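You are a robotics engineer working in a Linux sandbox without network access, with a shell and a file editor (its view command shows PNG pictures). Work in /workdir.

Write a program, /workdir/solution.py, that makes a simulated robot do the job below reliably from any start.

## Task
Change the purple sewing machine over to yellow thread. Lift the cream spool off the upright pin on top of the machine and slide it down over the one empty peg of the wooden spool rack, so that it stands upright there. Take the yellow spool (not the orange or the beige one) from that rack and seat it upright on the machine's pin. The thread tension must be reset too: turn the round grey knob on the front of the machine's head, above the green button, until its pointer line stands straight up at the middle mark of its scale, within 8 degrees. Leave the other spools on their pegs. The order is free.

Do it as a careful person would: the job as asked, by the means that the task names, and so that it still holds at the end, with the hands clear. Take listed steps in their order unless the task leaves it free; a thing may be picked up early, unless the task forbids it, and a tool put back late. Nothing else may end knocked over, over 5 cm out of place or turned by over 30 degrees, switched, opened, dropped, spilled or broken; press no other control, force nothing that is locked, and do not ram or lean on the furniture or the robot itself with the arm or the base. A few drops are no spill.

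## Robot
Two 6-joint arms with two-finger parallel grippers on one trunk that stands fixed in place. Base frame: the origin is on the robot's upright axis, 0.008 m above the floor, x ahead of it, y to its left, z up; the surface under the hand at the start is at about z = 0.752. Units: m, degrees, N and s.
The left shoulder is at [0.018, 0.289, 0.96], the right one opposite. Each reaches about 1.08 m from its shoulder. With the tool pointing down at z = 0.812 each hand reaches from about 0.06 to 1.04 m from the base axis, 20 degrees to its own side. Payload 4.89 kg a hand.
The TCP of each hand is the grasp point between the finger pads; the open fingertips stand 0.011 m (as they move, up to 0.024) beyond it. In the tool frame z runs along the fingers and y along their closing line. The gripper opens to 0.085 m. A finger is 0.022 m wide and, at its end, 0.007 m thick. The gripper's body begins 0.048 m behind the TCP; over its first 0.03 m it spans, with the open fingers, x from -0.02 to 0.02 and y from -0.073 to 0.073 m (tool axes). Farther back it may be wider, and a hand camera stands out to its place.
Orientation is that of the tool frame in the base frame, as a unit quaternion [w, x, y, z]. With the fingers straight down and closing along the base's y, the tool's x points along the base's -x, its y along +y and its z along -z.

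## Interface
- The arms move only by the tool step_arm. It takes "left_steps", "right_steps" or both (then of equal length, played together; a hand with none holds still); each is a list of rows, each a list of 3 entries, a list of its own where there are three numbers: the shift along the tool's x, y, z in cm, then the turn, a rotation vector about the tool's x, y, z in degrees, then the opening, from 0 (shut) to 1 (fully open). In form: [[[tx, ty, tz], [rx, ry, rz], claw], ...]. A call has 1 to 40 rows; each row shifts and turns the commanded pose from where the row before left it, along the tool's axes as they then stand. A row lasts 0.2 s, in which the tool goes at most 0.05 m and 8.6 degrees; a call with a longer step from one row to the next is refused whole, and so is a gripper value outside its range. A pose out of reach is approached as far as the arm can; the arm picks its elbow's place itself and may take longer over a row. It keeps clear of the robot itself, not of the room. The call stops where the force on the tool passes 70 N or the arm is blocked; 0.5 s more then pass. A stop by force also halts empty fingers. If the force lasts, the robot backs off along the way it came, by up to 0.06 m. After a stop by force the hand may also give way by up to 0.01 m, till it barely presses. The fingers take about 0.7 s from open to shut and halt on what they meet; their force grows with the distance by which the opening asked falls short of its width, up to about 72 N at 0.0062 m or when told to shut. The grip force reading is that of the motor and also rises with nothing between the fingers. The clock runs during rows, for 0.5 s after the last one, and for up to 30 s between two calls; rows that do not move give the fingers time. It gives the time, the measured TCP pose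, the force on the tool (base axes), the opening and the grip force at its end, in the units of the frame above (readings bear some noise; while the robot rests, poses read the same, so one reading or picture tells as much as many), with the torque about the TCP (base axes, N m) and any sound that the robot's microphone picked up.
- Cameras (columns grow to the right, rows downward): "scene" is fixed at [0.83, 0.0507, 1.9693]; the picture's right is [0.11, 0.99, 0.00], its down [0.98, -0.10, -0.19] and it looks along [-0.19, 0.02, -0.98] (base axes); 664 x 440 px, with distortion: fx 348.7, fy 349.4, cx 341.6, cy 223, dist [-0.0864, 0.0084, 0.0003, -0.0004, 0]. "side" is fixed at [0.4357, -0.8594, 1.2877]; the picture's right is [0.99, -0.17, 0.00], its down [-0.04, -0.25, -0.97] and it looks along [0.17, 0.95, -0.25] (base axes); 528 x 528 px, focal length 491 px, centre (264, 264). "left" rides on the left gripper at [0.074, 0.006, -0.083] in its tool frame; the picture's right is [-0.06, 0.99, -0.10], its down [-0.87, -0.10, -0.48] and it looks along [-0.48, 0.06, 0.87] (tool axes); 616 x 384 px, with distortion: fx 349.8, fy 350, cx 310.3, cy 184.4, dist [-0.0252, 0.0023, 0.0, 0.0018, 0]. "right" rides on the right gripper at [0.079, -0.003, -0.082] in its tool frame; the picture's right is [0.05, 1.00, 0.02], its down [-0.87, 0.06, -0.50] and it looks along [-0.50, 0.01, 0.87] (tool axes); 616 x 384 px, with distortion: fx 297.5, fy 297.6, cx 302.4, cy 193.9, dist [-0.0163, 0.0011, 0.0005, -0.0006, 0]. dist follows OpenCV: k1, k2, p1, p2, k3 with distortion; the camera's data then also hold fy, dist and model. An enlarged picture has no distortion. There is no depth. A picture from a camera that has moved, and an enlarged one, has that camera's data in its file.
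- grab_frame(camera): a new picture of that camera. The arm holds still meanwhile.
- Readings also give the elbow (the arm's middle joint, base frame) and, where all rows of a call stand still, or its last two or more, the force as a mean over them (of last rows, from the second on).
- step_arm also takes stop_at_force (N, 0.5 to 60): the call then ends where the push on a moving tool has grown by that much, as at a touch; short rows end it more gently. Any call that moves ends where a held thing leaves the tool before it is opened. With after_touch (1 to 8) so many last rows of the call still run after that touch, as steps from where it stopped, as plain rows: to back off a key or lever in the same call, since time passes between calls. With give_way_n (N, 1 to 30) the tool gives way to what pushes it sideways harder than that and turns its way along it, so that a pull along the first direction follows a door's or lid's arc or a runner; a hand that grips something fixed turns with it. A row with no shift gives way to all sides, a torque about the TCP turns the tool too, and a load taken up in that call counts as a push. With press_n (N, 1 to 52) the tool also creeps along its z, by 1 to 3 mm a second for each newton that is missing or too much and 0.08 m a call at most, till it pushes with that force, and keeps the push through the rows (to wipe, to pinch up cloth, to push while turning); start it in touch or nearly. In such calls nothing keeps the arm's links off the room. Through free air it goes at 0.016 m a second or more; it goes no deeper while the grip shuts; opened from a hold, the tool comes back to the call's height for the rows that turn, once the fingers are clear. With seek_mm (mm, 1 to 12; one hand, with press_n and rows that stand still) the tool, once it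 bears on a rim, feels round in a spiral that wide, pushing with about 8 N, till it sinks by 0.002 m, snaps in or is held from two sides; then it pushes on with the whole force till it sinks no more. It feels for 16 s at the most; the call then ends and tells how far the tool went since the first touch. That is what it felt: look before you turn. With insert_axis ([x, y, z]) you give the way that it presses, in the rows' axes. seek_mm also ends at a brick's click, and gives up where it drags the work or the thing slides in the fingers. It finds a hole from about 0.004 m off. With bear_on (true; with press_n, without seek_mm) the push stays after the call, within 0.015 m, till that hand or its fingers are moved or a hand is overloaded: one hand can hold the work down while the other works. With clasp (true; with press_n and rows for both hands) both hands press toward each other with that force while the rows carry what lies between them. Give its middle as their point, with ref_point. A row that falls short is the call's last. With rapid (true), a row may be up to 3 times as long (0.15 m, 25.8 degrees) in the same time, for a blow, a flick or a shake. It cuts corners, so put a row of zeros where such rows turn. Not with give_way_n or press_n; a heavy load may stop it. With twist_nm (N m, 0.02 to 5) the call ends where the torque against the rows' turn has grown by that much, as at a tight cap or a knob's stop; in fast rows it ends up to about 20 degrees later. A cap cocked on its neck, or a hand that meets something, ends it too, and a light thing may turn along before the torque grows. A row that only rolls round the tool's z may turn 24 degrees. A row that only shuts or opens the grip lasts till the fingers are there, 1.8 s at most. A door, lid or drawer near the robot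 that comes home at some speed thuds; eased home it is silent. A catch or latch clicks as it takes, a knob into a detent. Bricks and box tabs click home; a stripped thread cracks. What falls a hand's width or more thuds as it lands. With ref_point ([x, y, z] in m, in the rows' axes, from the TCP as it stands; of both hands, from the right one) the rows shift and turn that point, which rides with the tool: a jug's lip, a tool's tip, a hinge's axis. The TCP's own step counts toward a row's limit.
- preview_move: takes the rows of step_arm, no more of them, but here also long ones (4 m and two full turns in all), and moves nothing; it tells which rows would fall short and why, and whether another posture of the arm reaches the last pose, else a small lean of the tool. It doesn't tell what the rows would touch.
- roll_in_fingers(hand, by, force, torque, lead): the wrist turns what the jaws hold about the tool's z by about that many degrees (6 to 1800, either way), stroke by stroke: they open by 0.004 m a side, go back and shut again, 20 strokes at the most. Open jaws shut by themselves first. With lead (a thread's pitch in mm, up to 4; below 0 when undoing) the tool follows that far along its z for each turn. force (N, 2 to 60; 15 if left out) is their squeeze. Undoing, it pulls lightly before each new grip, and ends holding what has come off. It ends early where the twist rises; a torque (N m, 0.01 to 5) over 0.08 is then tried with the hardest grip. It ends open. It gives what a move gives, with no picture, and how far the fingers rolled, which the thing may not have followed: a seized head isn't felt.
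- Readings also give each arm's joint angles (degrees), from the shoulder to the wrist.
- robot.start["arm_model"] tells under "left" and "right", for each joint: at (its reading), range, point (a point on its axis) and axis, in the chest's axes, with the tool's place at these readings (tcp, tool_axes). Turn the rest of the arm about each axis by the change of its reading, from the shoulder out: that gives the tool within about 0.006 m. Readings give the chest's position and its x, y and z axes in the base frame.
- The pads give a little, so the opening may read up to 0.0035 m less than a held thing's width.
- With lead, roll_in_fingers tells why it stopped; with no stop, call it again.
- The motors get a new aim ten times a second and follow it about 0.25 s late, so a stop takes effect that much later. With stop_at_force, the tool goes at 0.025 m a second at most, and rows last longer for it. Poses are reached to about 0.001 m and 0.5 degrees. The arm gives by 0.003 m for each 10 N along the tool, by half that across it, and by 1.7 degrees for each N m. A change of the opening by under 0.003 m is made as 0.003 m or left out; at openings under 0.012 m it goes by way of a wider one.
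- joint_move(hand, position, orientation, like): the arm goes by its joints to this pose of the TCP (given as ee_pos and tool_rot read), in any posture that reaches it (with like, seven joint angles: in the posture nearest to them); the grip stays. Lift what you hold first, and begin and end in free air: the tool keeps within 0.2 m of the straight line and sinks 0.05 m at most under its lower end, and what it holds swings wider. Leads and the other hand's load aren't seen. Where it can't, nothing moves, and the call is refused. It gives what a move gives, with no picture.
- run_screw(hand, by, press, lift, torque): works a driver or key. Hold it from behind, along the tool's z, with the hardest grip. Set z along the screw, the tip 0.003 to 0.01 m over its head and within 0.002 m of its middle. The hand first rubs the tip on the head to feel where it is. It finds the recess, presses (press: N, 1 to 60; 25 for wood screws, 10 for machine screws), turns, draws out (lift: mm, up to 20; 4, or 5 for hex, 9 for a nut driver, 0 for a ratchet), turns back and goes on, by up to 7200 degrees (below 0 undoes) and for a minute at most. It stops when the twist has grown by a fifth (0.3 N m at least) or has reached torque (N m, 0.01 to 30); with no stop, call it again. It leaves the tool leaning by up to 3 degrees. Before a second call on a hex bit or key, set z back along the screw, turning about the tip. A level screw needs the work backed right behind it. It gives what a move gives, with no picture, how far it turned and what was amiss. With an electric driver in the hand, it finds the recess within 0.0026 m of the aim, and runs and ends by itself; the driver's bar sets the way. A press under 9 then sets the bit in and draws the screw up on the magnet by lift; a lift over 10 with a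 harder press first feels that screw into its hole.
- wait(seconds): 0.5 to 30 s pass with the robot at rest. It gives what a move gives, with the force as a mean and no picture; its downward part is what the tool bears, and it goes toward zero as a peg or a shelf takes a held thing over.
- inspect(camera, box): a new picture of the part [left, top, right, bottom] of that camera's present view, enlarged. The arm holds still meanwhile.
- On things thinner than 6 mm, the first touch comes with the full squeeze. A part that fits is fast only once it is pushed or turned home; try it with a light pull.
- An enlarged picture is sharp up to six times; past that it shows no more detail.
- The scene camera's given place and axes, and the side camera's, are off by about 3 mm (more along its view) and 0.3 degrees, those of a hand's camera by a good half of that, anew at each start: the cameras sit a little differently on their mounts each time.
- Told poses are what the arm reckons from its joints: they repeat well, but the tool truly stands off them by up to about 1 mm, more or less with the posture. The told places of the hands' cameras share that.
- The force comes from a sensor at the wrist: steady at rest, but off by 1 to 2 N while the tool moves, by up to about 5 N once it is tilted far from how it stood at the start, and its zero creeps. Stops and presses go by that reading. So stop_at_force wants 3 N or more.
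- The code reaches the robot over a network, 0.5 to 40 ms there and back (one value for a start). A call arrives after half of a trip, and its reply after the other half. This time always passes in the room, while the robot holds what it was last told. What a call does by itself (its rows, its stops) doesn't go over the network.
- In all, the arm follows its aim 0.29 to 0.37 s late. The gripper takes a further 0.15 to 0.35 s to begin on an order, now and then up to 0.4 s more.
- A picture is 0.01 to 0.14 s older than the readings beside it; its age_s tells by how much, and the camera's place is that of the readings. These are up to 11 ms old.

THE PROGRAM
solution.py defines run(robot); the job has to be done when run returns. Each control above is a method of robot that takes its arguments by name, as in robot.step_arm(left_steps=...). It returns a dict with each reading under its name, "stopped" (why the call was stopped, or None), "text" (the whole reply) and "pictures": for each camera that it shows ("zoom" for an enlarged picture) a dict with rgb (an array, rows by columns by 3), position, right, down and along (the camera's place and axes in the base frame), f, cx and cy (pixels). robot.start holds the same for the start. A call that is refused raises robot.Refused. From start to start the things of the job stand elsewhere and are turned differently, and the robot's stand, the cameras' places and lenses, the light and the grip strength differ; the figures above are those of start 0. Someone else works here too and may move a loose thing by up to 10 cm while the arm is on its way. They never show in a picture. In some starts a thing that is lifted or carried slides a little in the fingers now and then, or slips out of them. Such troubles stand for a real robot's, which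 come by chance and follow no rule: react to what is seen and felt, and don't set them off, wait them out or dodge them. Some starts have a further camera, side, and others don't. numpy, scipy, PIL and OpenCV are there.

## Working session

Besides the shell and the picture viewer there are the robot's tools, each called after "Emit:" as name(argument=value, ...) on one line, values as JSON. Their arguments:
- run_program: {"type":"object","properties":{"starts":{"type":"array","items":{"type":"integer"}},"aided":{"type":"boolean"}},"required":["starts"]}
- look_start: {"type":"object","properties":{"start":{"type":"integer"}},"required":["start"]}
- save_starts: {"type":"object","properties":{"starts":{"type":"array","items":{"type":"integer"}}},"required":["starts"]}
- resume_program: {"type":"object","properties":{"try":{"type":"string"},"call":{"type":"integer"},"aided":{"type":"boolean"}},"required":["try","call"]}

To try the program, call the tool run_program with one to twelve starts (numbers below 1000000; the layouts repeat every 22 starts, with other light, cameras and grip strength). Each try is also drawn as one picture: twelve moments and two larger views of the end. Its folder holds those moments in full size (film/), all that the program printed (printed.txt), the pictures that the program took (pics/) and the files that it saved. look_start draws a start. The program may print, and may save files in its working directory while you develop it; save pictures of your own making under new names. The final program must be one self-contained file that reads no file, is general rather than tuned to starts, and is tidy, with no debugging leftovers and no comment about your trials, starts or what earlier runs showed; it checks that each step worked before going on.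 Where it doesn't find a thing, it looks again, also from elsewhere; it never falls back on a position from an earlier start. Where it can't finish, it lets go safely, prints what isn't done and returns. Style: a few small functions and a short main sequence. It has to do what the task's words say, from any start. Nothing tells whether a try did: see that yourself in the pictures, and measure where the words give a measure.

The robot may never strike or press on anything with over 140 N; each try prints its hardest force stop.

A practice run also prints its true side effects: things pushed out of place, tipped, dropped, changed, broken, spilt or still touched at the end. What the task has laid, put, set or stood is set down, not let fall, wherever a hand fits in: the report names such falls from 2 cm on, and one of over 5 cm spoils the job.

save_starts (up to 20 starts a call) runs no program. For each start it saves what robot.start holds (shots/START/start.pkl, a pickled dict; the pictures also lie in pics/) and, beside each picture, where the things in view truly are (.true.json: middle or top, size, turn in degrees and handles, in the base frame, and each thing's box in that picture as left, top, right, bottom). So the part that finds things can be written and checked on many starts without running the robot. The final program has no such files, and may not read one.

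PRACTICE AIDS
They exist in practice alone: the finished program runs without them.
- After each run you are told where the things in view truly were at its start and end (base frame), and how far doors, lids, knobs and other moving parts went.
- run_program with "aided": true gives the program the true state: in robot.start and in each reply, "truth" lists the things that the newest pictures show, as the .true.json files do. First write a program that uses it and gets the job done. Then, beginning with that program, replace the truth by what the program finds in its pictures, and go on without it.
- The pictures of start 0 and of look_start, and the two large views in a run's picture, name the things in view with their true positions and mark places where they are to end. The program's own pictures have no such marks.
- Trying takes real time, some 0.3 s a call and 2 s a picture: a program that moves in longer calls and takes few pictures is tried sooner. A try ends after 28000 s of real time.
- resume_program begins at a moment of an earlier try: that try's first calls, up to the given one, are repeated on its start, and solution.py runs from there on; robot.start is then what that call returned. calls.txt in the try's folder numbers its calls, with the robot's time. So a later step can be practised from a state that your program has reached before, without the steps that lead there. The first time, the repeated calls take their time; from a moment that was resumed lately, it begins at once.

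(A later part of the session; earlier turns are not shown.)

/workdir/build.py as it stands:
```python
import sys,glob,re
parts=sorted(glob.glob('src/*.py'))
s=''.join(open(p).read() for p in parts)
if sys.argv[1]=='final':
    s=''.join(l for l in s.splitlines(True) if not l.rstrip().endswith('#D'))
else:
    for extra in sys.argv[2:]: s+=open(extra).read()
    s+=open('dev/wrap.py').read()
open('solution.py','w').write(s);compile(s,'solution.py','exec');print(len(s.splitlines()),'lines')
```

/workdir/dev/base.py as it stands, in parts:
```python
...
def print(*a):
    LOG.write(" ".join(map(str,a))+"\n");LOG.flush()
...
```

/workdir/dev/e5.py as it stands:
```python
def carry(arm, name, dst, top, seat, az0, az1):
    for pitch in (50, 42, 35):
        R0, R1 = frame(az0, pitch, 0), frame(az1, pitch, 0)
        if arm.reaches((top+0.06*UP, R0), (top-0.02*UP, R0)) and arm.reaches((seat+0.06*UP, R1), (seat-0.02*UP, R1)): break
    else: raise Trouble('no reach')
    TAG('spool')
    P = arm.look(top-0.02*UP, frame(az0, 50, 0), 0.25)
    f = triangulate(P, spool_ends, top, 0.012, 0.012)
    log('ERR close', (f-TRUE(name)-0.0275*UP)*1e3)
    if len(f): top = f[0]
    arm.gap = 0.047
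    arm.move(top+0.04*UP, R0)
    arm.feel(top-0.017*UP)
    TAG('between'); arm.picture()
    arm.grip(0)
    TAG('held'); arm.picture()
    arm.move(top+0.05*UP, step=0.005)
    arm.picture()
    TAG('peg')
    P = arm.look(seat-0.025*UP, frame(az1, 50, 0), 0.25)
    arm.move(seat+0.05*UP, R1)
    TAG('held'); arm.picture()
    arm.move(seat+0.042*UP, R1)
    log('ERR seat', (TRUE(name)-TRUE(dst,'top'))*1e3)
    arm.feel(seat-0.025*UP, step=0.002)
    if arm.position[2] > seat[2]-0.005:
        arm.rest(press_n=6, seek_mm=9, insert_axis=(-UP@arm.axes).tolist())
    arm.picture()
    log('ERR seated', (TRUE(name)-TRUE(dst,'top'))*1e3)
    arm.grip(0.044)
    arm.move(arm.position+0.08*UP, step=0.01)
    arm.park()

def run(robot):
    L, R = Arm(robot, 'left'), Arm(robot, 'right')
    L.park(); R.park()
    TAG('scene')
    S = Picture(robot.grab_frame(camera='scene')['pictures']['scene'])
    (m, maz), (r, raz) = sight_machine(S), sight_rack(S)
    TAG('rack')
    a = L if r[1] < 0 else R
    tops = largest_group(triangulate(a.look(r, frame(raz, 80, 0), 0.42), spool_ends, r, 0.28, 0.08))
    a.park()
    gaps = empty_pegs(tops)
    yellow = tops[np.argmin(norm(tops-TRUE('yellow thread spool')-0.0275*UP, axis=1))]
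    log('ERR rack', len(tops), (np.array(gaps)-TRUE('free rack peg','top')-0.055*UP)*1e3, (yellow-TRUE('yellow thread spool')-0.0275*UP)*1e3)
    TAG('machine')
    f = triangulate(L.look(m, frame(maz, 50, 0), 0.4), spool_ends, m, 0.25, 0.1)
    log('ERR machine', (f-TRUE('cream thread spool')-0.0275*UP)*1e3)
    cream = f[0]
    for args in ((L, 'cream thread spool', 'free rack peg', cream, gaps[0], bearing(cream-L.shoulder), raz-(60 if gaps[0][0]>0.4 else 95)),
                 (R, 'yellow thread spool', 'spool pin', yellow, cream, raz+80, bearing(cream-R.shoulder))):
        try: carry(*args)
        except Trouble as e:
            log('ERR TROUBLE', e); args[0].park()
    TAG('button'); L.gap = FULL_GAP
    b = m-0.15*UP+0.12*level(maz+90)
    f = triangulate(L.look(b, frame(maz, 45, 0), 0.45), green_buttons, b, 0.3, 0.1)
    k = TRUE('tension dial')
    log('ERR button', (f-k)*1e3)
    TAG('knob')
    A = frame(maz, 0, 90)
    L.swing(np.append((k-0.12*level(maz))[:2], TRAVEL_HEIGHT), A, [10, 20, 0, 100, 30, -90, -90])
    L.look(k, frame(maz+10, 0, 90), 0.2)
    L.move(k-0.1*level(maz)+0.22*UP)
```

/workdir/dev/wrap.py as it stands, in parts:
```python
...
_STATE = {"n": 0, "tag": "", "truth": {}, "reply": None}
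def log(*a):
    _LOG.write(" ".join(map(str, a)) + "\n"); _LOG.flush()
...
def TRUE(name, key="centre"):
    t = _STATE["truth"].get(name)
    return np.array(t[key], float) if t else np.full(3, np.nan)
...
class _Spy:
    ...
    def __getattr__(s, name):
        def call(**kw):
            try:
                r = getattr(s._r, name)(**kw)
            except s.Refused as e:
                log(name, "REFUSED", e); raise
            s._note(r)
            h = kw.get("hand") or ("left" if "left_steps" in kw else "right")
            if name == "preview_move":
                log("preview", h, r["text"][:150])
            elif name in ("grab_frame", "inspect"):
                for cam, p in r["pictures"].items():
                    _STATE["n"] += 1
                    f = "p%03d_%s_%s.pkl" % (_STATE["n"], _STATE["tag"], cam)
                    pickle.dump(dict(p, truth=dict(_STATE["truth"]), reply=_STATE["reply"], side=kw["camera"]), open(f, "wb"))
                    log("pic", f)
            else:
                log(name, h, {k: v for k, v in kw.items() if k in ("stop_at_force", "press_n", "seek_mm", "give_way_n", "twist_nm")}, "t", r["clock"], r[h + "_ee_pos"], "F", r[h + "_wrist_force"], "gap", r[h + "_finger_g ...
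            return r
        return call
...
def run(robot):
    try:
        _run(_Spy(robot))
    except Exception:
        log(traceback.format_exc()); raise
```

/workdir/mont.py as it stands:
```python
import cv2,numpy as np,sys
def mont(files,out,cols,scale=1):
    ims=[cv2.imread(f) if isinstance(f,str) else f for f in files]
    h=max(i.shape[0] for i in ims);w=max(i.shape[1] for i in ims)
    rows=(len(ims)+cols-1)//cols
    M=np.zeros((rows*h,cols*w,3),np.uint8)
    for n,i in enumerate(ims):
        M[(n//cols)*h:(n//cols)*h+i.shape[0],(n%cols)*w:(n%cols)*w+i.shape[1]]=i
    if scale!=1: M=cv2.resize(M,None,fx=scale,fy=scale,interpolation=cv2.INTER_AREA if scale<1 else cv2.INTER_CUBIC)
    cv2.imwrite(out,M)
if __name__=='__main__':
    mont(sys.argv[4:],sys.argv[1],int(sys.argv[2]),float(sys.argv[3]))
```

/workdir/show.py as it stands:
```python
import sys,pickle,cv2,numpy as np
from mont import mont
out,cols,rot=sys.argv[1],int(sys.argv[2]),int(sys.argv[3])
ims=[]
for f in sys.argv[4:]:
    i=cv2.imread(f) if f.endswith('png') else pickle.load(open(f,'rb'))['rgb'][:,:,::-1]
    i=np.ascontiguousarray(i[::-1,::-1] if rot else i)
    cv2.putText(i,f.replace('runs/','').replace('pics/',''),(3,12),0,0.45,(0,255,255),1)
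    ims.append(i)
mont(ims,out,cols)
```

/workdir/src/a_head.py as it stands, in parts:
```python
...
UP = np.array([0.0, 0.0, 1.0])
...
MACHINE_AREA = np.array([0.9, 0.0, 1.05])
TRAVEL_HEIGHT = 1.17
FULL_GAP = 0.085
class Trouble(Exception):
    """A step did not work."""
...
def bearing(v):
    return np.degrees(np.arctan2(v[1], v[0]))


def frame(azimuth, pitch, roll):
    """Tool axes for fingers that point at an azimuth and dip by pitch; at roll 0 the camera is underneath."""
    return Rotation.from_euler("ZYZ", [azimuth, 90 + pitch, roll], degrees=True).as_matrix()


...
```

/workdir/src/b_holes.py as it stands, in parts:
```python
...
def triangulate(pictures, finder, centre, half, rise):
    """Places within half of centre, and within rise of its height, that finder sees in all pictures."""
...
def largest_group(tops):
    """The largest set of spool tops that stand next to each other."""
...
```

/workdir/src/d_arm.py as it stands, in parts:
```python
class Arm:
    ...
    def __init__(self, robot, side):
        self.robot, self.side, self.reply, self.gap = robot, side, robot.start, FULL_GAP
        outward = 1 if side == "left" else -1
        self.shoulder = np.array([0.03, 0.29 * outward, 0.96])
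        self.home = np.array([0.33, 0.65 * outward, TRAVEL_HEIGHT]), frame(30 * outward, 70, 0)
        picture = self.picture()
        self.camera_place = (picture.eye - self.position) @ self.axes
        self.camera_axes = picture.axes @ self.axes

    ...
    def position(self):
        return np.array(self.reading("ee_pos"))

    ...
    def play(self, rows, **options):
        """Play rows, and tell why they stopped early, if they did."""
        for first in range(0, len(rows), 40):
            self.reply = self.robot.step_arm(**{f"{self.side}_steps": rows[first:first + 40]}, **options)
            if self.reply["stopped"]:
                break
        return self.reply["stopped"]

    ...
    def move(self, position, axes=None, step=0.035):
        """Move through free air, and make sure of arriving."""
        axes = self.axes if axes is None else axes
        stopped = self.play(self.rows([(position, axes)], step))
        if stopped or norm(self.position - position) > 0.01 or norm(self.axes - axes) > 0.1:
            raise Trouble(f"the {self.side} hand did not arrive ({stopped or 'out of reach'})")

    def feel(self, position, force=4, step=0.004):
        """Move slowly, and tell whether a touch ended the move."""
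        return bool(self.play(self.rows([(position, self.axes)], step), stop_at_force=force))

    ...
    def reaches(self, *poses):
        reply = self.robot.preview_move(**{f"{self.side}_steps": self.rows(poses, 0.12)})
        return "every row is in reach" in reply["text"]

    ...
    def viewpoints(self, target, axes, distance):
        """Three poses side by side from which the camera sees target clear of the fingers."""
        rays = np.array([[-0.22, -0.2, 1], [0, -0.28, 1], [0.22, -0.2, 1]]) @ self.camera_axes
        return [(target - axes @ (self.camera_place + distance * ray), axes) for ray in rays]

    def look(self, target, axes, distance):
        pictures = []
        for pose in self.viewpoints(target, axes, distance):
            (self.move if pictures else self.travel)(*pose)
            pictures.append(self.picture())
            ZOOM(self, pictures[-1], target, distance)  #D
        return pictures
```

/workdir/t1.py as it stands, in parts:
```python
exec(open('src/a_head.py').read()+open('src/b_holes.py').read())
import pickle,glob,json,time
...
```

Emit:
run_program(starts=[22,23,24,25], aided=true)

```text
start 22: the program crashed; ended at 47 s after 41 calls; force stops 0; side effects: spool cream is still touched; picture: runs/008_start22/film.png
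truly, at the start (base frame, m): cream thread spool middle [0.994, 0.03, 1.025], turned -90.0 degrees; free rack peg top [0.428, 0.217, 0.763], turned -90.0 degrees; yellow thread spool middle [0.498, -0.13, 0.821], turned 65.0 degrees; spool pin top [0.994, 0.03, 0.998], turned -90.0 degrees; tension dial middle [0.937, 0.237, 0.94], turned to -38.0 degrees (shut -40.0, open 40.0); teal thread spool middle [0.496, 0.218, 0.821], turned 169.0 degrees; orange thread spool middle [0.498, -0.072, 0.821], turned -6.0 degrees; red thread spool middle [0.498, -0.014, 0.821], turned -43.0 degrees; blue thread spool middle [0.497, 0.16, 0.821], turned -154.0 degrees
truly, at the end (base frame, m): cream thread spool middle [0.991, 0.03, 1.112], turned -89.0 degrees; free rack peg top [0.428, 0.217, 0.763], turned -90.0 degrees; yellow thread spool middle [0.498, -0.13, 0.821], turned 65.0 degrees; spool pin top [0.994, 0.03, 0.998], turned -90.0 degrees; tension dial middle [0.937, 0.237, 0.94], turned to -38.0 degrees (shut -40.0, open 40.0); speed control middle [0.934, 0.07, 0.952], slid to 0.0 (shut -0.032, open 0.032); winder spindle middle [0.977, -0.13, 0.999], turned to 0.0 degrees (shut 0.0, open 360.0); needle button middle [0.941, 0.147, 0.952], slid to -0.0 (shut 0.0, open 0.003); bobbin winder lever middle [0.973, -0.164, 1.008], turned to 0.0 degrees (shut 0.0, open 35.0); needle light button middle [0.937, -0.171, 0.892], slid to -0.0 (shut 0.0, open 0.003); hand wheel middle [0.982, -0.226, 0.942], turned to 0.0 degrees (shut 0.0, open 360.0); start-stop button middle [0.944, 0.242, 0.872], slid to -0.0 (shut 0.0, open 0.003); power switch middle [0.929, -0.15, 0.834], slid to 0.018 (shut 0.0, open 0.018); presser foot lever middle [1.027, 0.291, 0.872], turned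 to -0.0 degrees (shut 0.0, open 50.0); needle bar middle [0.982, 0.245, 0.815], slid to -0.0 (shut -0.001, open 0.033); ruler foot middle [0.997, 0.245, 0.81], slid to -0.0 (shut 0.0, open 0.011)
truly, parts that move: tension dial turns from -40 (shut) to 40 (open) degrees: -38 at the start, -38 to -38 on the way, -38 at the end; speed control slides from -32 (shut) to 32 (open) mm: 0 at the start, 0 to 0 on the way, 0 at the end; needle button slides from 0 (shut) to 3 (open) mm: -0 at the start, -0 to -0 on the way, -0 at the end; winder spindle turns from 0 (shut) to 360 (open) degrees: 0 at the start, 0 to 0 on the way, 0 at the end; bobbin winder lever turns from 0 (shut) to 35 (open) degrees: 0 at the start, 0 to 0 on the way, 0 at the end; reset button slides from 0 (shut) to 3 (open) mm: -0 at the start, -0 to -0 on the way, -0 at the end; thread take-up slides from -2 (shut) to 36 (open) mm: -0 at the start, -0 to -0 on the way, -0 at the end; hand wheel turns from 0 (shut) to 360 (open) degrees: 0 at the start, 0 to 0 on the way, 0 at the end
Traceback (most recent call last):
  File "solution.py", line 328, in run
    try: carry(*args)
         ~~~~~^^^^^^^
  File "solution.py", line 295, in carry
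    P = arm.look(seat-0.025*UP, frame(az1, 50, 0), 0.25)
  File "solution.py", line 270, in look
    (self.move if pictures else self.travel)(*pose)
    ~~~~~~~~~~~~~~~~~~~~~~~~~~~~~~~~~~~~~~~~^^^^^^^
  File "solution.py", line 248, in travel
    self.move(np.append(point[:2], TRAVEL_HEIGHT), turn)
    ~~~~~~~~~^^^^^^^^^^^^^^^^^^^^^^^^^^^^^^^^^^^^^^^^^^^
  File "solution.py", line 232, in move
    raise Trouble(f"the {self.side} hand did not arrive ({stopped or 'out of reach'})")
<run_path>.Trouble: the left hand did not arrive (out of reach)

During handling of the above exception, another exception occurred:

Traceback (most recent call last):
  File "solution.py", line 390, in run
    _run(_Spy(robot))
    ~~~~^^^^^^^^^^^^^
  File "solution.py", line 330, in run
    log('ERR TROUBLE', e); args[0].park()
                           ~~~~~~~~~~~~^^
  File "solution.py", line 253, in park
    self.travel(*self.home)
    ~~~~~~~~~~~^^^^^^^^^^^^
  File "solution.py", line 248, in travel
    self.move(np.append(point[:2], TRAVEL_HEIGHT), turn)
    ~~~~~~~~~^^^^^^^^^^^^^^^^^^^^^^^^^^^^^^^^^^^^^^^^^^^
  File "solution.py", line 232, in move
    raise Trouble(f"the {self.side} hand did not arrive ({stopped or 'out of reach'})")
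<run_path>.Trouble: the left hand did not arrive (out of reach)

start 23: the program crashed; ended at 30 s after 17 calls; force stops 0; side effects: none; picture: runs/008_start23/film.png
truly, at the start (base frame, m): cream thread spool middle [0.981, 0.039, 1.024], turned -87.0 degrees; free rack peg top [0.483, 0.159, 0.763], turned -84.0 degrees; yellow thread spool middle [0.589, -0.179, 0.82], turned -38.0 degrees; spool pin top [0.981, 0.039, 0.997], turned -87.0 degrees; tension dial middle [0.912, 0.243, 0.939], turned to -38.0 degrees (shut -40.0, open 40.0)
truly, at the end (base frame, m): cream thread spool middle [0.981, 0.039, 1.024], turned -87.0 degrees; free rack peg top [0.483, 0.159, 0.763], turned -84.0 degrees; yellow thread spool middle [0.589, -0.179, 0.82], turned -38.0 degrees; spool pin top [0.981, 0.039, 0.997], turned -87.0 degrees; tension dial middle [0.912, 0.243, 0.939], turned to -38.0 degrees (shut -40.0, open 40.0); bobbin winder lever middle [0.971, -0.156, 1.007], turned to 0.0 degrees (shut 0.0, open 35.0); winder spindle middle [0.972, -0.122, 0.998], turned to 0.0 degrees (shut 0.0, open 360.0); hand wheel middle [0.982, -0.217, 0.941], turned to 0.0 degrees (shut 0.0, open 360.0); needle light button middle [0.934, -0.165, 0.891], slid to -0.0 (shut 0.0, open 0.003); reset button middle [0.931, -0.105, 0.891], slid to -0.0 (shut 0.0, open 0.003)
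truly, parts that move: tension dial turns from -40 (shut) to 40 (open) degrees: -38 at the start, -38 to -38 on the way, -38 at the end; speed control slides from -32 (shut) to 32 (open) mm: 0 at the start, 0 to 0 on the way, 0 at the end; winder spindle turns from 0 (shut) to 360 (open) degrees: 0 at the start, 0 to 0 on the way, 0 at the end; bobbin winder lever turns from 0 (shut) to 35 (open) degrees: 0 at the start, 0 to 0 on the way, 0 at the end; needle button slides from 0 (shut) to 3 (open) mm: -0 at the start, -0 to -0 on the way, -0 at the end; hand wheel turns from 0 (shut) to 360 (open) degrees: 0 at the start, 0 to 0 on the way, 0 at the end; needle light button slides from 0 (shut) to 3 (open) mm: -0 at the start, -0 to -0 on the way, -0 at the end; reset button slides from 0 (shut) to 3 (open) mm: -0 at the start, -0 to -0 on the way, -0 at the end
Traceback (most recent call last):
  File "solution.py", line 390, in run
    _run(_Spy(robot))
    ~~~~^^^^^^^^^^^^^
  File "solution.py", line 323, in run
    f = triangulate(L.look(m, frame(maz, 50, 0), 0.4), spool_ends, m, 0.25, 0.1)
                    ~~~~~~^^^^^^^^^^^^^^^^^^^^^^^^^^^
  File "solution.py", line 270, in look
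    (self.move if pictures else self.travel)(*pose)
    ~~~~~~~~~~~~~~~~~~~~~~~~~~~~~~~~~~~~~~~~^^^^^^^
  File "solution.py", line 232, in move
    raise Trouble(f"the {self.side} hand did not arrive ({stopped or 'out of reach'})")
<run_path>.Trouble: the left hand did not arrive (out of reach)

start 24: the program crashed; ended at 135 s after 98 calls; force stops 0; side effects: none; picture: runs/008_start24/film.png
truly, at the start (base frame, m): cream thread spool middle [0.977, -0.012, 1.037], turned -84.0 degrees; free rack peg top [0.471, -0.02, 0.776], turned -81.0 degrees; yellow thread spool middle [0.591, -0.353, 0.833], turned -87.0 degrees; spool pin top [0.977, -0.012, 1.01], turned -84.0 degrees; tension dial middle [0.899, 0.188, 0.952], turned to -38.0 degrees (shut -40.0, open 40.0)
truly, at the end (base frame, m): cream thread spool middle [0.443, 0.134, 0.779], turned -172.0 degrees; free rack peg top [0.471, -0.02, 0.776], turned -81.0 degrees; yellow thread spool middle [0.978, -0.012, 1.037], turned -150.0 degrees; spool pin top [0.977, -0.012, 1.01], turned -84.0 degrees; tension dial middle [0.899, 0.188, 0.952], turned to -38.0 degrees (shut -40.0, open 40.0); speed control middle [0.914, 0.022, 0.964], slid to 0.0 (shut -0.032, open 0.032); winder spindle middle [0.976, -0.173, 1.011], turned to 0.0 degrees (shut 0.0, open 360.0); needle button middle [0.913, 0.099, 0.964], slid to -0.0 (shut 0.0, open 0.003); bobbin winder lever middle [0.976, -0.207, 1.02], turned to 0.0 degrees (shut 0.0, open 35.0); reset button middle [0.935, -0.158, 0.904], slid to -0.0 (shut 0.0, open 0.003); needle light button middle [0.941, -0.218, 0.904], slid to -0.0 (shut 0.0, open 0.003); hand wheel middle [0.991, -0.268, 0.954], turned to 0.0 degrees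 (shut 0.0, open 360.0); start-stop button middle [0.906, 0.194, 0.884], slid to -0.0 (shut 0.0, open 0.003); power switch middle [0.931, -0.198, 0.846], slid to 0.018 (shut 0.0, open 0.018); presser foot lever middle [0.984, 0.251, 0.884], turned to -0.0 degrees (shut 0.0, open 50.0); needle bar middle [0.943, 0.201, 0.827], slid to -0.0 (shut -0.001, open 0.033)
truly, parts that move: tension dial turns from -40 (shut) to 40 (open) degrees: -38 at the start, -38 to -38 on the way, -38 at the end; speed control slides from -32 (shut) to 32 (open) mm: 0 at the start, 0 to 0 on the way, 0 at the end; needle button slides from 0 (shut) to 3 (open) mm: -0 at the start, -0 to -0 on the way, -0 at the end; winder spindle turns from 0 (shut) to 360 (open) degrees: 0 at the start, 0 to 0 on the way, 0 at the end; bobbin winder lever turns from 0 (shut) to 35 (open) degrees: 0 at the start, 0 to 0 on the way, 0 at the end; thread take-up slides from -2 (shut) to 36 (open) mm: -0 at the start, -0 to -0 on the way, -0 at the end; reset button slides from 0 (shut) to 3 (open) mm: -0 at the start, -0 to -0 on the way, -0 at the end; needle light button slides from 0 (shut) to 3 (open) mm: -0 at the start, -0 to -0 on the way, -0 at the end
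Traceback (most recent call last):
  File "solution.py", line 328, in run
    try: carry(*args)
         ~~~~~^^^^^^^
  File "solution.py", line 307, in carry
    arm.park()
    ~~~~~~~~^^
  File "solution.py", line 253, in park
    self.travel(*self.home)
    ~~~~~~~~~~~^^^^^^^^^^^^
  File "solution.py", line 248, in travel
    self.move(np.append(point[:2], TRAVEL_HEIGHT), turn)
    ~~~~~~~~~^^^^^^^^^^^^^^^^^^^^^^^^^^^^^^^^^^^^^^^^^^^
  File "solution.py", line 232, in move
    raise Trouble(f"the {self.side} hand did not arrive ({stopped or 'out of reach'})")
<run_path>.Trouble: the right hand did not arrive (out of reach)

During handling of the above exception, another exception occurred:

Traceback (most recent call last):
  File "solution.py", line 390, in run
    _run(_Spy(robot))
    ~~~~^^^^^^^^^^^^^
  File "solution.py", line 330, in run
    log('ERR TROUBLE', e); args[0].park()
                           ~~~~~~~~~~~~^^
  File "solution.py", line 253, in park
    self.travel(*self.home)
    ~~~~~~~~~~~^^^^^^^^^^^^
  File "solution.py", line 248, in travel
    self.move(np.append(point[:2], TRAVEL_HEIGHT), turn)
    ~~~~~~~~~^^^^^^^^^^^^^^^^^^^^^^^^^^^^^^^^^^^^^^^^^^^
  File "solution.py", line 232, in move
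    raise Trouble(f"the {self.side} hand did not arrive ({stopped or 'out of reach'})")
<run_path>.Trouble: the right hand did not arrive (out of reach)

start 25: the program crashed; ended at 10 s after 6 calls; force stops 0; side effects: none; picture: runs/008_start25/film.png
truly, at the start (base frame, m): cream thread spool middle [0.876, -0.09, 1.027], turned -95.0 degrees; free rack peg top [0.343, -0.036, 0.765], turned -81.0 degrees; yellow thread spool middle [0.463, -0.369, 0.823], turned 7.0 degrees; spool pin top [0.876, -0.09, 1.0], turned -95.0 degrees; tension dial middle [0.837, 0.121, 0.942], turned to -38.0 degrees (shut -40.0, open 40.0); teal thread spool middle [0.41, -0.025, 0.823], turned 178.0 degrees
truly, at the end (base frame, m): cream thread spool middle [0.876, -0.09, 1.027], turned -95.0 degrees; free rack peg top [0.343, -0.036, 0.765], turned -81.0 degrees; yellow thread spool middle [0.463, -0.369, 0.823], turned 7.0 degrees; spool pin top [0.876, -0.09, 1.0], turned -95.0 degrees; tension dial middle [0.837, 0.121, 0.942], turned to -38.0 degrees (shut -40.0, open 40.0); spent reel middle [0.512, -0.612, 0.778], turned -119.0 degrees; scrap bowl middle [0.514, -0.6, 0.778], turned -119.0 degrees; spent reel middle [0.521, -0.589, 0.778], turned -119.0 degrees
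truly, parts that move: tension dial turns from -40 (shut) to 40 (open) degrees: -38 at the start, -38 to -38 on the way, -38 at the end
Traceback (most recent call last):
  File "solution.py", line 390, in run
    _run(_Spy(robot))
    ~~~~^^^^^^^^^^^^^
  File "solution.py", line 317, in run
    tops = largest_group(triangulate(a.look(r, frame(raz, 80, 0), 0.42), spool_ends, r, 0.28, 0.08))
                                     ~~~~~~^^^^^^^^^^^^^^^^^^^^^^^^^^^^
  File "solution.py", line 270, in look
    (self.move if pictures else self.travel)(*pose)
    ~~~~~~~~~~~~~~~~~~~~~~~~~~~~~~~~~~~~~~~~^^^^^^^
  File "solution.py", line 248, in travel
    self.move(np.append(point[:2], TRAVEL_HEIGHT), turn)
    ~~~~~~~~~^^^^^^^^^^^^^^^^^^^^^^^^^^^^^^^^^^^^^^^^^^^
  File "solution.py", line 232, in move
    raise Trouble(f"the {self.side} hand did not arrive ({stopped or 'out of reach'})")
<run_path>.Trouble: the left hand did not arrive (out of reach)
```

```bash
cd /workdir && for s in 22 23 25; do echo == $s; grep ERR runs/008_start$s/log.txt | grep -v "log("; grep step_arm runs/008_start$s/log.txt | tail -3 | cut -c1-200; done; echo == 24; sed -n '/## spool/,/## button/p' runs/008_start24/log.txt | grep -v "^pic\|^  " | sed 's/step_arm //; s/ q \[[^]]*\]//' | cut -c1-170 | head -75
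```

```text
== 22
ERR rack 13 [[ 0.7937 -0.9197 -2.0096]] [ 0.173  -3.083  -1.8841]
ERR machine [[ 1.9922 -0.2823 -0.3195]]
ERR close [[ 1.7138 -1.2921 -0.3162]]
ERR TROUBLE the left hand did not arrive (out of reach)
step_arm left {} t 44.9 [0.9953, 0.0279, 1.101] F [1.4, 0.0, -1.1] gap 0.0304 q [15.1, 67.9, 0.0, 7.1, 115.2, 89.7, 0.3] None
step_arm left {} t 45.8 [0.9935, 0.0292, 1.1123] F [1.7, 0.3, -2.0] gap 0.0304 q [15.0, 69.3, 0.0, 2.6, 112.2, 89.6, 0.2] None
step_arm left {} t 46.6 [0.9919, 0.0303, 1.1211] F [1.3, -0.3, -2.0] gap 0.0304 q [15.0, 68.9, 0.0, 2.2, 111.8, 89.5, 0.3] None
== 23
ERR rack 13 [[ 5.9619  2.0992 -3.1669]] [ 3.5328 -1.3795 -0.6911]
step_arm left {} t 26.5 [0.7026, -0.0067, 1.2689] F [-0.7, -0.4, 1.1] gap 0.0852 q [29.9, 23.5, 0.0, 59.6, 118.0, 110.6, 26.3] None
step_arm left {} t 28.6 [0.7264, -0.0887, 1.3037] F [0.0, -0.4, 1.1] gap 0.0852 q [34.6, 38.7, 0.0, 30.0, 102.2, 112.9, 30.8] None
step_arm left {} t 29.8 [0.7254, -0.159, 1.2828] F [-0.8, -0.6, 0.9] gap 0.0852 q [39.0, 54.7, 0.0, 3.3, 90.5, 115.2, 34.0] None
== 25
step_arm left {} t 4.3 [0.3306, 0.6503, 1.1704] F [0.2, 0.9, 0.9] gap 0.0852 q [-72.9, -35.1, 0.0, 115.7, 95.6, 76.4, -41.1] None
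step_arm right {} t 7.8 [0.3293, -0.65, 1.1704] F [0.4, 0.7, 1.3] gap 0.0852 q [-73.1, -35.3, 0.0, 115.7, 95.4, 76.5, -41.3] None
step_arm left {} t 9.8 [0.3149, 0.4533, 1.1698] F [-0.1, 1.0, 0.5] gap 0.0852 q [-45.7, -50.5, 0.0, 119.3, 85.4, 84.0, -20.5] None
== 24
## spool
left {} t 32.8 [0.9063, 0.0917, 1.1718] F [1.5, -1.5, 0.8] gap 0.0853 None
left {} t 34.0 [0.8924, 0.0385, 1.1922] F [2.1, -1.3, 0.3] gap 0.0853 None
left {} t 35.1 [0.8659, -0.0105, 1.1767] F [1.5, -0.8, -0.1] gap 0.0853 None
ERR close [[3.1287 0.8137 3.121 ]]
left {} t 36.6 [0.9799, -0.0119, 1.1075] F [1.4, -1.3, 0.7] gap 0.0473 None
left {'stop_at_force': 4} t 40.3 [0.9806, -0.0107, 1.0503] F [1.7, -1.5, 1.4] gap 0.0473 None
## between
left {} t 42.3 [0.9803, -0.0119, 1.0503] F [2.3, -4.6, 2.4] gap 0.0293 None
## held
left {} t 45.8 [0.9799, -0.0098, 1.1172] F [1.3, -1.8, 1.0] gap 0.0293 None
## peg
left {} t 47.0 [0.9804, -0.0099, 1.1691] F [1.4, -1.8, -0.5] gap 0.0293 None
left {} t 50.8 [0.4688, 0.1083, 1.1704] F [1.0, -0.2, 0.6] gap 0.0293 None
left {} t 53.0 [0.4701, 0.1108, 0.9302] F [0.1, -1.5, 0.9] gap 0.0293 None
left {} t 54.1 [0.4307, 0.0717, 0.9505] F [0.4, -0.9, 0.5] gap 0.0293 None
left {} t 55.3 [0.3819, 0.0452, 0.9338] F [1.1, -0.6, 1.2] gap 0.0293 None
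left {} t 56.8 [0.4743, -0.017, 0.8814] F [0.9, -1.3, 1.1] gap 0.0293 None
## held
left {} t 57.7 [0.474, -0.0169, 0.8735] F [0.3, -1.4, 0.8] gap 0.0293 None
ERR seat [-2. 10. 87.]
left {'stop_at_force': 4} t 60.9 [0.4746, -0.0166, 0.8528] F [0.3, -0.9, 2.5] gap 0.0293 stopped in row 13 (left hand): the force on the tool changed by as much as was as
left {'press_n': 6, 'seek_mm': 9} t 78.2 [0.4775, -0.0116, 0.8525] F [-2.5, -1.1, 7.1] gap 0.0293 None
ERR seated [ 1. 15. 66.]
left {} t 80.5 [0.4775, -0.0114, 0.8525] F [-0.4, -1.8, 1.7] gap 0.0444 None
left {} t 82.8 [0.4787, -0.0125, 0.9296] F [1.1, -0.9, 0.1] gap 0.0444 None
left {} t 84.9 [0.4787, -0.0129, 1.1703] F [0.4, -1.4, 0.6] gap 0.0444 None
left {} t 89.6 [0.3317, 0.6499, 1.1724] F [1.7, -2.5, 0.3] gap 0.0444 None
preview right every row is in reach
preview right every row is in reach
## spool
right {} t 93.4 [0.5234, -0.4341, 1.1688] F [-1.2, -0.3, 0.0] gap 0.0853 None
right {} t 95.5 [0.5232, -0.435, 0.9881] F [-0.8, -0.8, 0.3] gap 0.0853 None
right {} t 96.6 [0.5791, -0.4331, 1.0036] F [-1.1, -0.8, -0.2] gap 0.0853 None
right {} t 97.7 [0.6325, -0.4475, 0.9827] F [-1.1, -0.4, -0.3] gap 0.0853 None
ERR close [[ 0.3787 -1.1534 -0.3782]]
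right {} t 99.3 [0.591, -0.3541, 0.9008] F [-0.8, -0.4, 0.0] gap 0.0473 None
right {'stop_at_force': 4} t 103.0 [0.5909, -0.3545, 0.8433] F [-0.9, -0.6, 0.2] gap 0.0473 None
## between
right {} t 104.9 [0.5909, -0.3545, 0.8433] F [-1.0, -0.6, 0.8] gap 0.0316 None
## held
right {} t 108.4 [0.591, -0.3539, 0.9101] F [-0.7, -0.3, -0.7] gap 0.0316 None
## peg
right {} t 110.7 [0.5907, -0.3551, 1.1692] F [-1.0, -0.5, -0.4] gap 0.0307 None
right {} t 114.2 [0.8764, 0.0332, 1.1914] F [-0.5, -0.9, -1.4] gap 0.0307 None
right {} t 115.4 [0.8973, -0.0205, 1.2043] F [-0.5, -0.5, -1.5] gap 0.0307 None
right {} t 116.5 [0.8991, -0.0741, 1.1852] F [-0.2, -0.2, -1.3] gap 0.0307 None
right {} t 118.0 [0.9789, -0.0105, 1.119] F [0.2, -0.2, -2.3] gap 0.0307 None
## held
right {} t 119.0 [0.9792, -0.0106, 1.111] F [0.0, -0.9, -1.5] gap 0.0307 None
ERR seat [ 3.  2. 92.]
right {'stop_at_force': 4} t 121.6 [0.9789, -0.0111, 1.0969] F [0.2, -0.8, -0.8] gap 0.0307 stopped in row 11 (right hand): the force on the tool changed by as much as wa
right {'press_n': 6, 'seek_mm': 9} t 129.2 [0.977, -0.0116, 1.0468] F [0.1, -1.0, -0.8] gap 0.0307 stopped in row 3 (right hand): it sank and bears again, or is held from
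ERR seated [ 1.  0. 27.]
right {} t 130.9 [0.977, -0.0116, 1.0469] F [0.0, -0.9, -1.1] gap 0.0441 None
right {} t 133.4 [0.977, -0.0117, 1.1268] F [-0.1, -0.4, -1.4] gap 0.0441 None
right {} t 134.5 [0.9756, -0.0122, 1.1379] F [-0.2, -0.4, -1.5] gap 0.0441 None
ERR TROUBLE the right hand did not arrive (out of reach)
right {} t 135.4 [0.9741, -0.0122, 1.1427] F [0.3, -0.4, -1.4] gap 0.0441 None
Traceback (most recent call last):
<run_path>.Trouble: the right hand did not arrive (out of reach)

During handling of the above exception, another exception occurred:

Traceback (most recent call last):
<run_path>.Trouble: the right hand did not arrive (out of reach)
```

View /workdir/runs/008_start24/film.png

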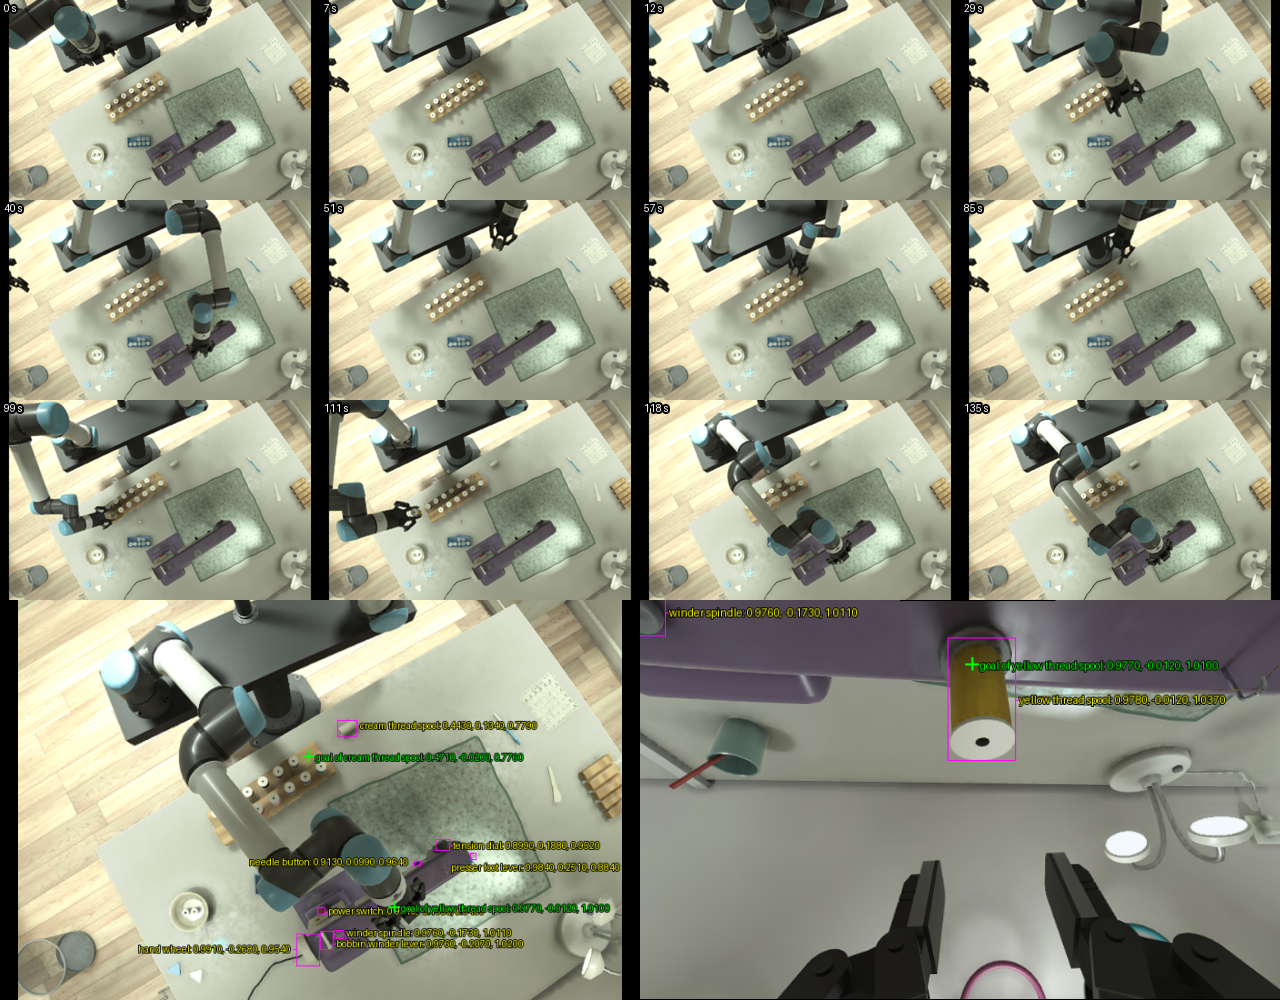

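```bash
cd /workdir && ls runs/008_start24/*.pkl | xargs -n1 basename | tr '\n' ' '; cd runs/008_start24; cd ../..; R=runs/008_start24; python show.py my/a.png 3 1 $R/p005* $R/p008* $R/p010* $R/p016* $R/p019* $R/p020* $R/p025* $R/p036* $R/p042*
```

```text
p001__left.pkl p002__right.pkl p003_scene_scene.pkl p004_rack_left.pkl p005_rack_left.pkl p006_rack_left.pkl p007_machine_left.pkl p008_machine_left.pkl p009_machine_left.pkl p010_spool_left.pkl p011_spool_zoom.pkl p012_spool_left.pkl p013_spool_zoom.pkl p014_spool_left.pkl p015_spool_zoom.pkl p016_between_left.pkl p017_held_left.pkl p018_held_left.pkl p019_peg_left.pkl p020_peg_zoom.pkl p021_peg_left.pkl p022_peg_zoom.pkl p023_peg_left.pkl p024_peg_zoom.pkl p025_held_left.pkl p026_held_left.pkl p027_spool_right.pkl p028_spool_zoom.pkl p029_spool_right.pkl p030_spool_zoom.pkl p031_spool_right.pkl p032_spool_zoom.pkl p033_between_right.pkl p034_held_right.pkl p035_held_right.pkl p036_peg_right.pkl p037_peg_zoom.pkl p038_peg_right.pkl p039_peg_zoom.pkl p040_peg_right.pkl p041_peg_zoom.pkl p042_held_right.pkl p043_held_right.pkl 
```

View /workdir/my/a.png

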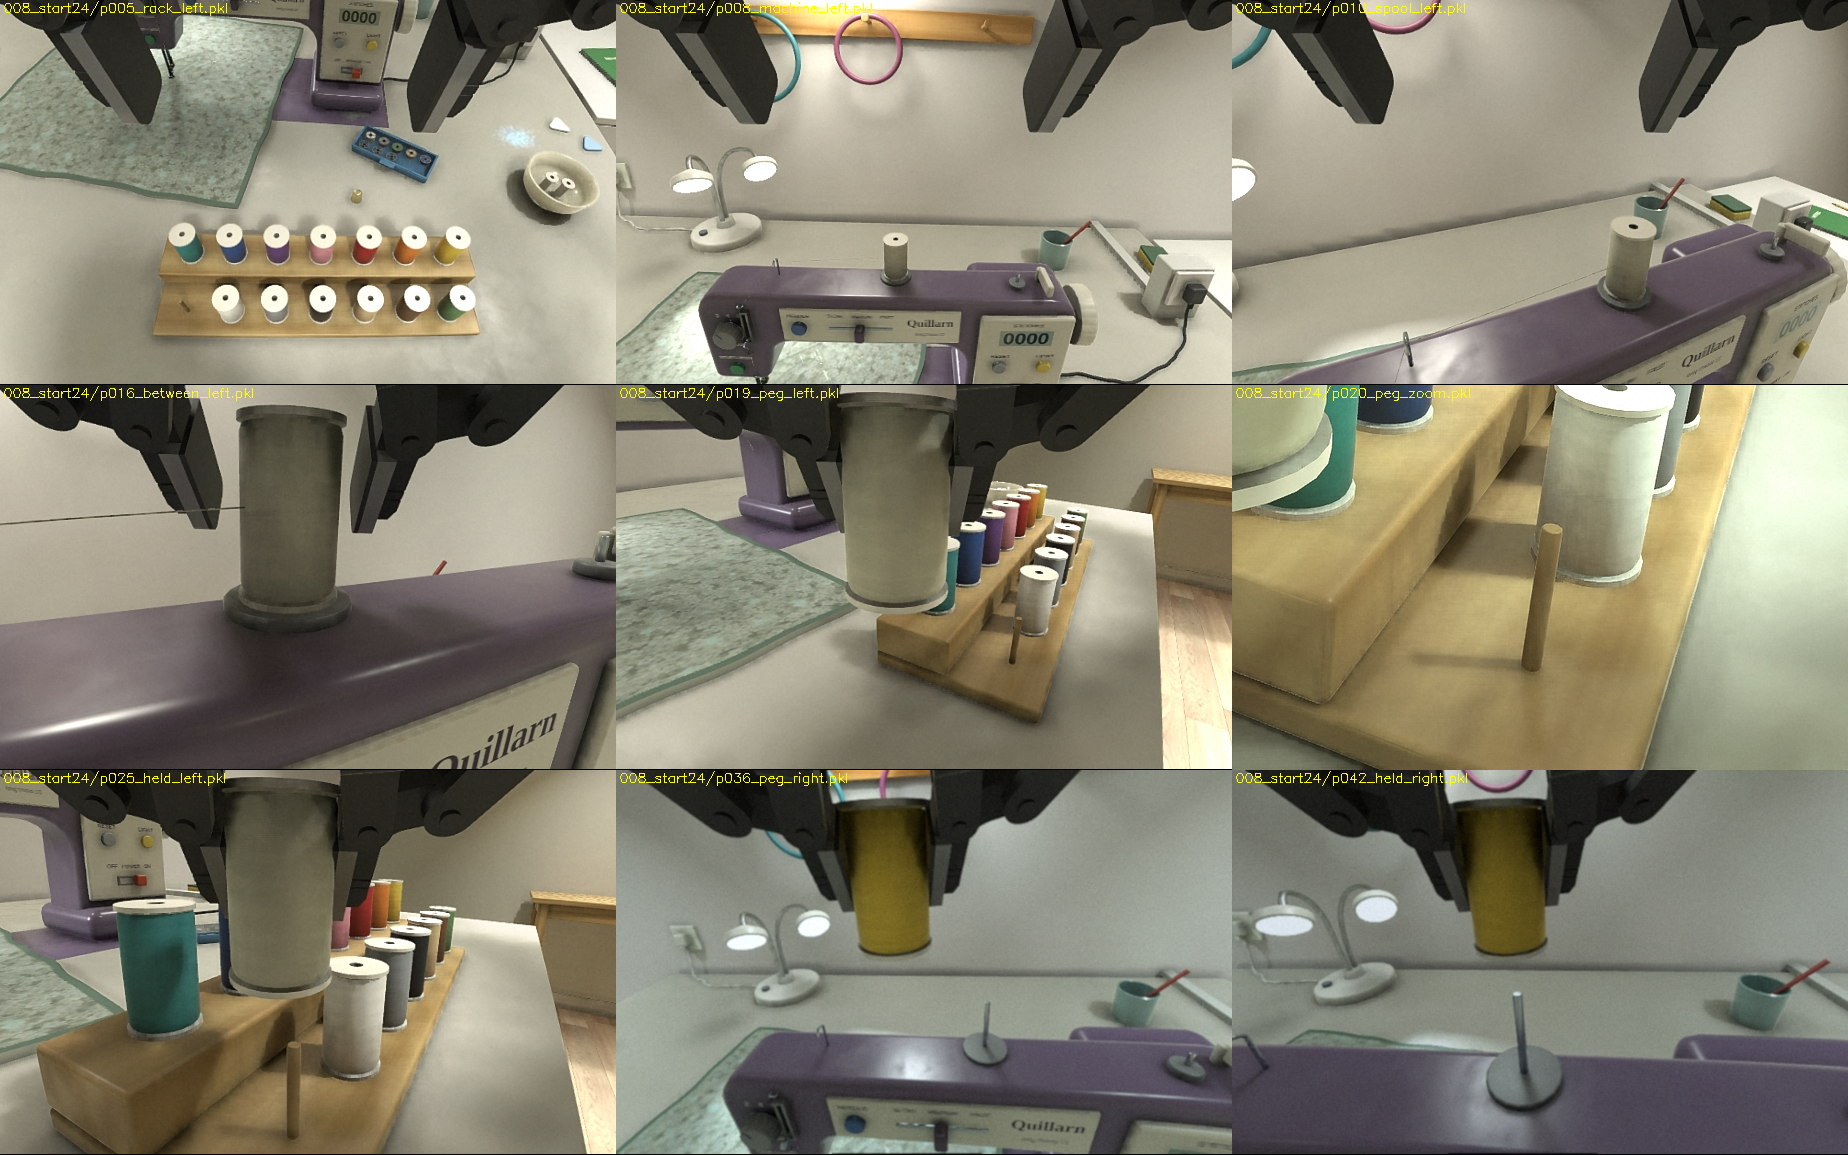

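```bash
cd /workdir && python - <<'E'
s=open('src/a_head.py').read().replace("TRAVEL_HEIGHT = 1.17","TRAVEL_HEIGHT = 1.08");open('src/a_head.py','w').write(s)
s=open('src/d_arm.py').read()
s=s.replace("np.array([0.33, 0.65 * outward, TRAVEL_HEIGHT]), frame(30 * outward, 70, 0)","np.array([0.52, 0.6 * outward, 1.18]), frame(0, 70, 0)")
open('src/d_arm.py','w').write(s)
s=open('dev/wrap.py').read()
s=s.replace('''r["stopped"])
''','''r["stopped"], "|", [l for l in r["text"].splitlines() if not l.startswith(("left_","right_","chest","clock","truth"))][:2] if not r["stopped"] else "")
''').replace("log(traceback.format_exc()); raise","log(traceback.format_exc()); print('CRASH', traceback.format_exc()[-200:])")
open('dev/wrap.py','w').write(s)
s=open('dev/e5.py').read()
s=s.replace("a = L if r[1] < 0 else R","a = L if r[1] > 0 else R")
s=s.replace("    tops = largest_group(triangulate(a.look(r, frame(raz, 80, 0), 0.42), spool_ends, r, 0.28, 0.08))","""    ok = [(a, p) for p in (80, 92) for a in (L, R) if a.reaches(*a.viewpoints(r, frame(raz, p, 0), 0.42))]
    log('ERR reach', r, [(a.side, p) for a, p in ok]); a, p = ok[0]
    tops = largest_group(triangulate(a.look(r, frame(raz, p, 0), 0.42), spool_ends, r, 0.28, 0.08))""")
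s=s.replace("f = triangulate(L.look(m, frame(maz, 50, 0), 0.4), spool_ends, m, 0.25, 0.1)","f = triangulate(L.look(m, frame(bearing(m-L.shoulder), 50, 0), 0.4), spool_ends, m, 0.25, 0.1)")
s=s.replace("top-0.017*UP","top-0.015*UP").replace("0.06*UP, R","0.07*UP, R").replace("arm.position+0.08*UP","arm.position+0.065*UP")
s=s.replace("""    arm.move(seat+0.042*UP, R1)
    log('ERR seat', (TRUE(name)-TRUE(dst,'top'))*1e3)
    arm.feel(seat-0.025*UP, step=0.002)""","""    log('ERR seat', pitch, (TRUE(name)-TRUE(dst,'top'))*1e3, _STATE['truth'][name]['tilt'])
    d = (TRUE(name)-TRUE(dst,'top'))*[1,1,0]
    if norm(d) > 0.03: raise Trouble('dropped')
    arm.move(arm.position-d-0.006*UP, R1)
    arm.feel(arm.position-0.075*UP, step=0.002)""")
s=s.replace("arm.position[2] > seat[2]-0.005","arm.position[2] > seat[2]")
s=s.replace("frame(maz, 45, 0), 0.45)","frame(bearing(b-L.shoulder), 45, 0), 0.4)")
open('dev/e5.py','w').write(s)
E
python build.py dev dev/e5.py
```

```text
396 lines
```

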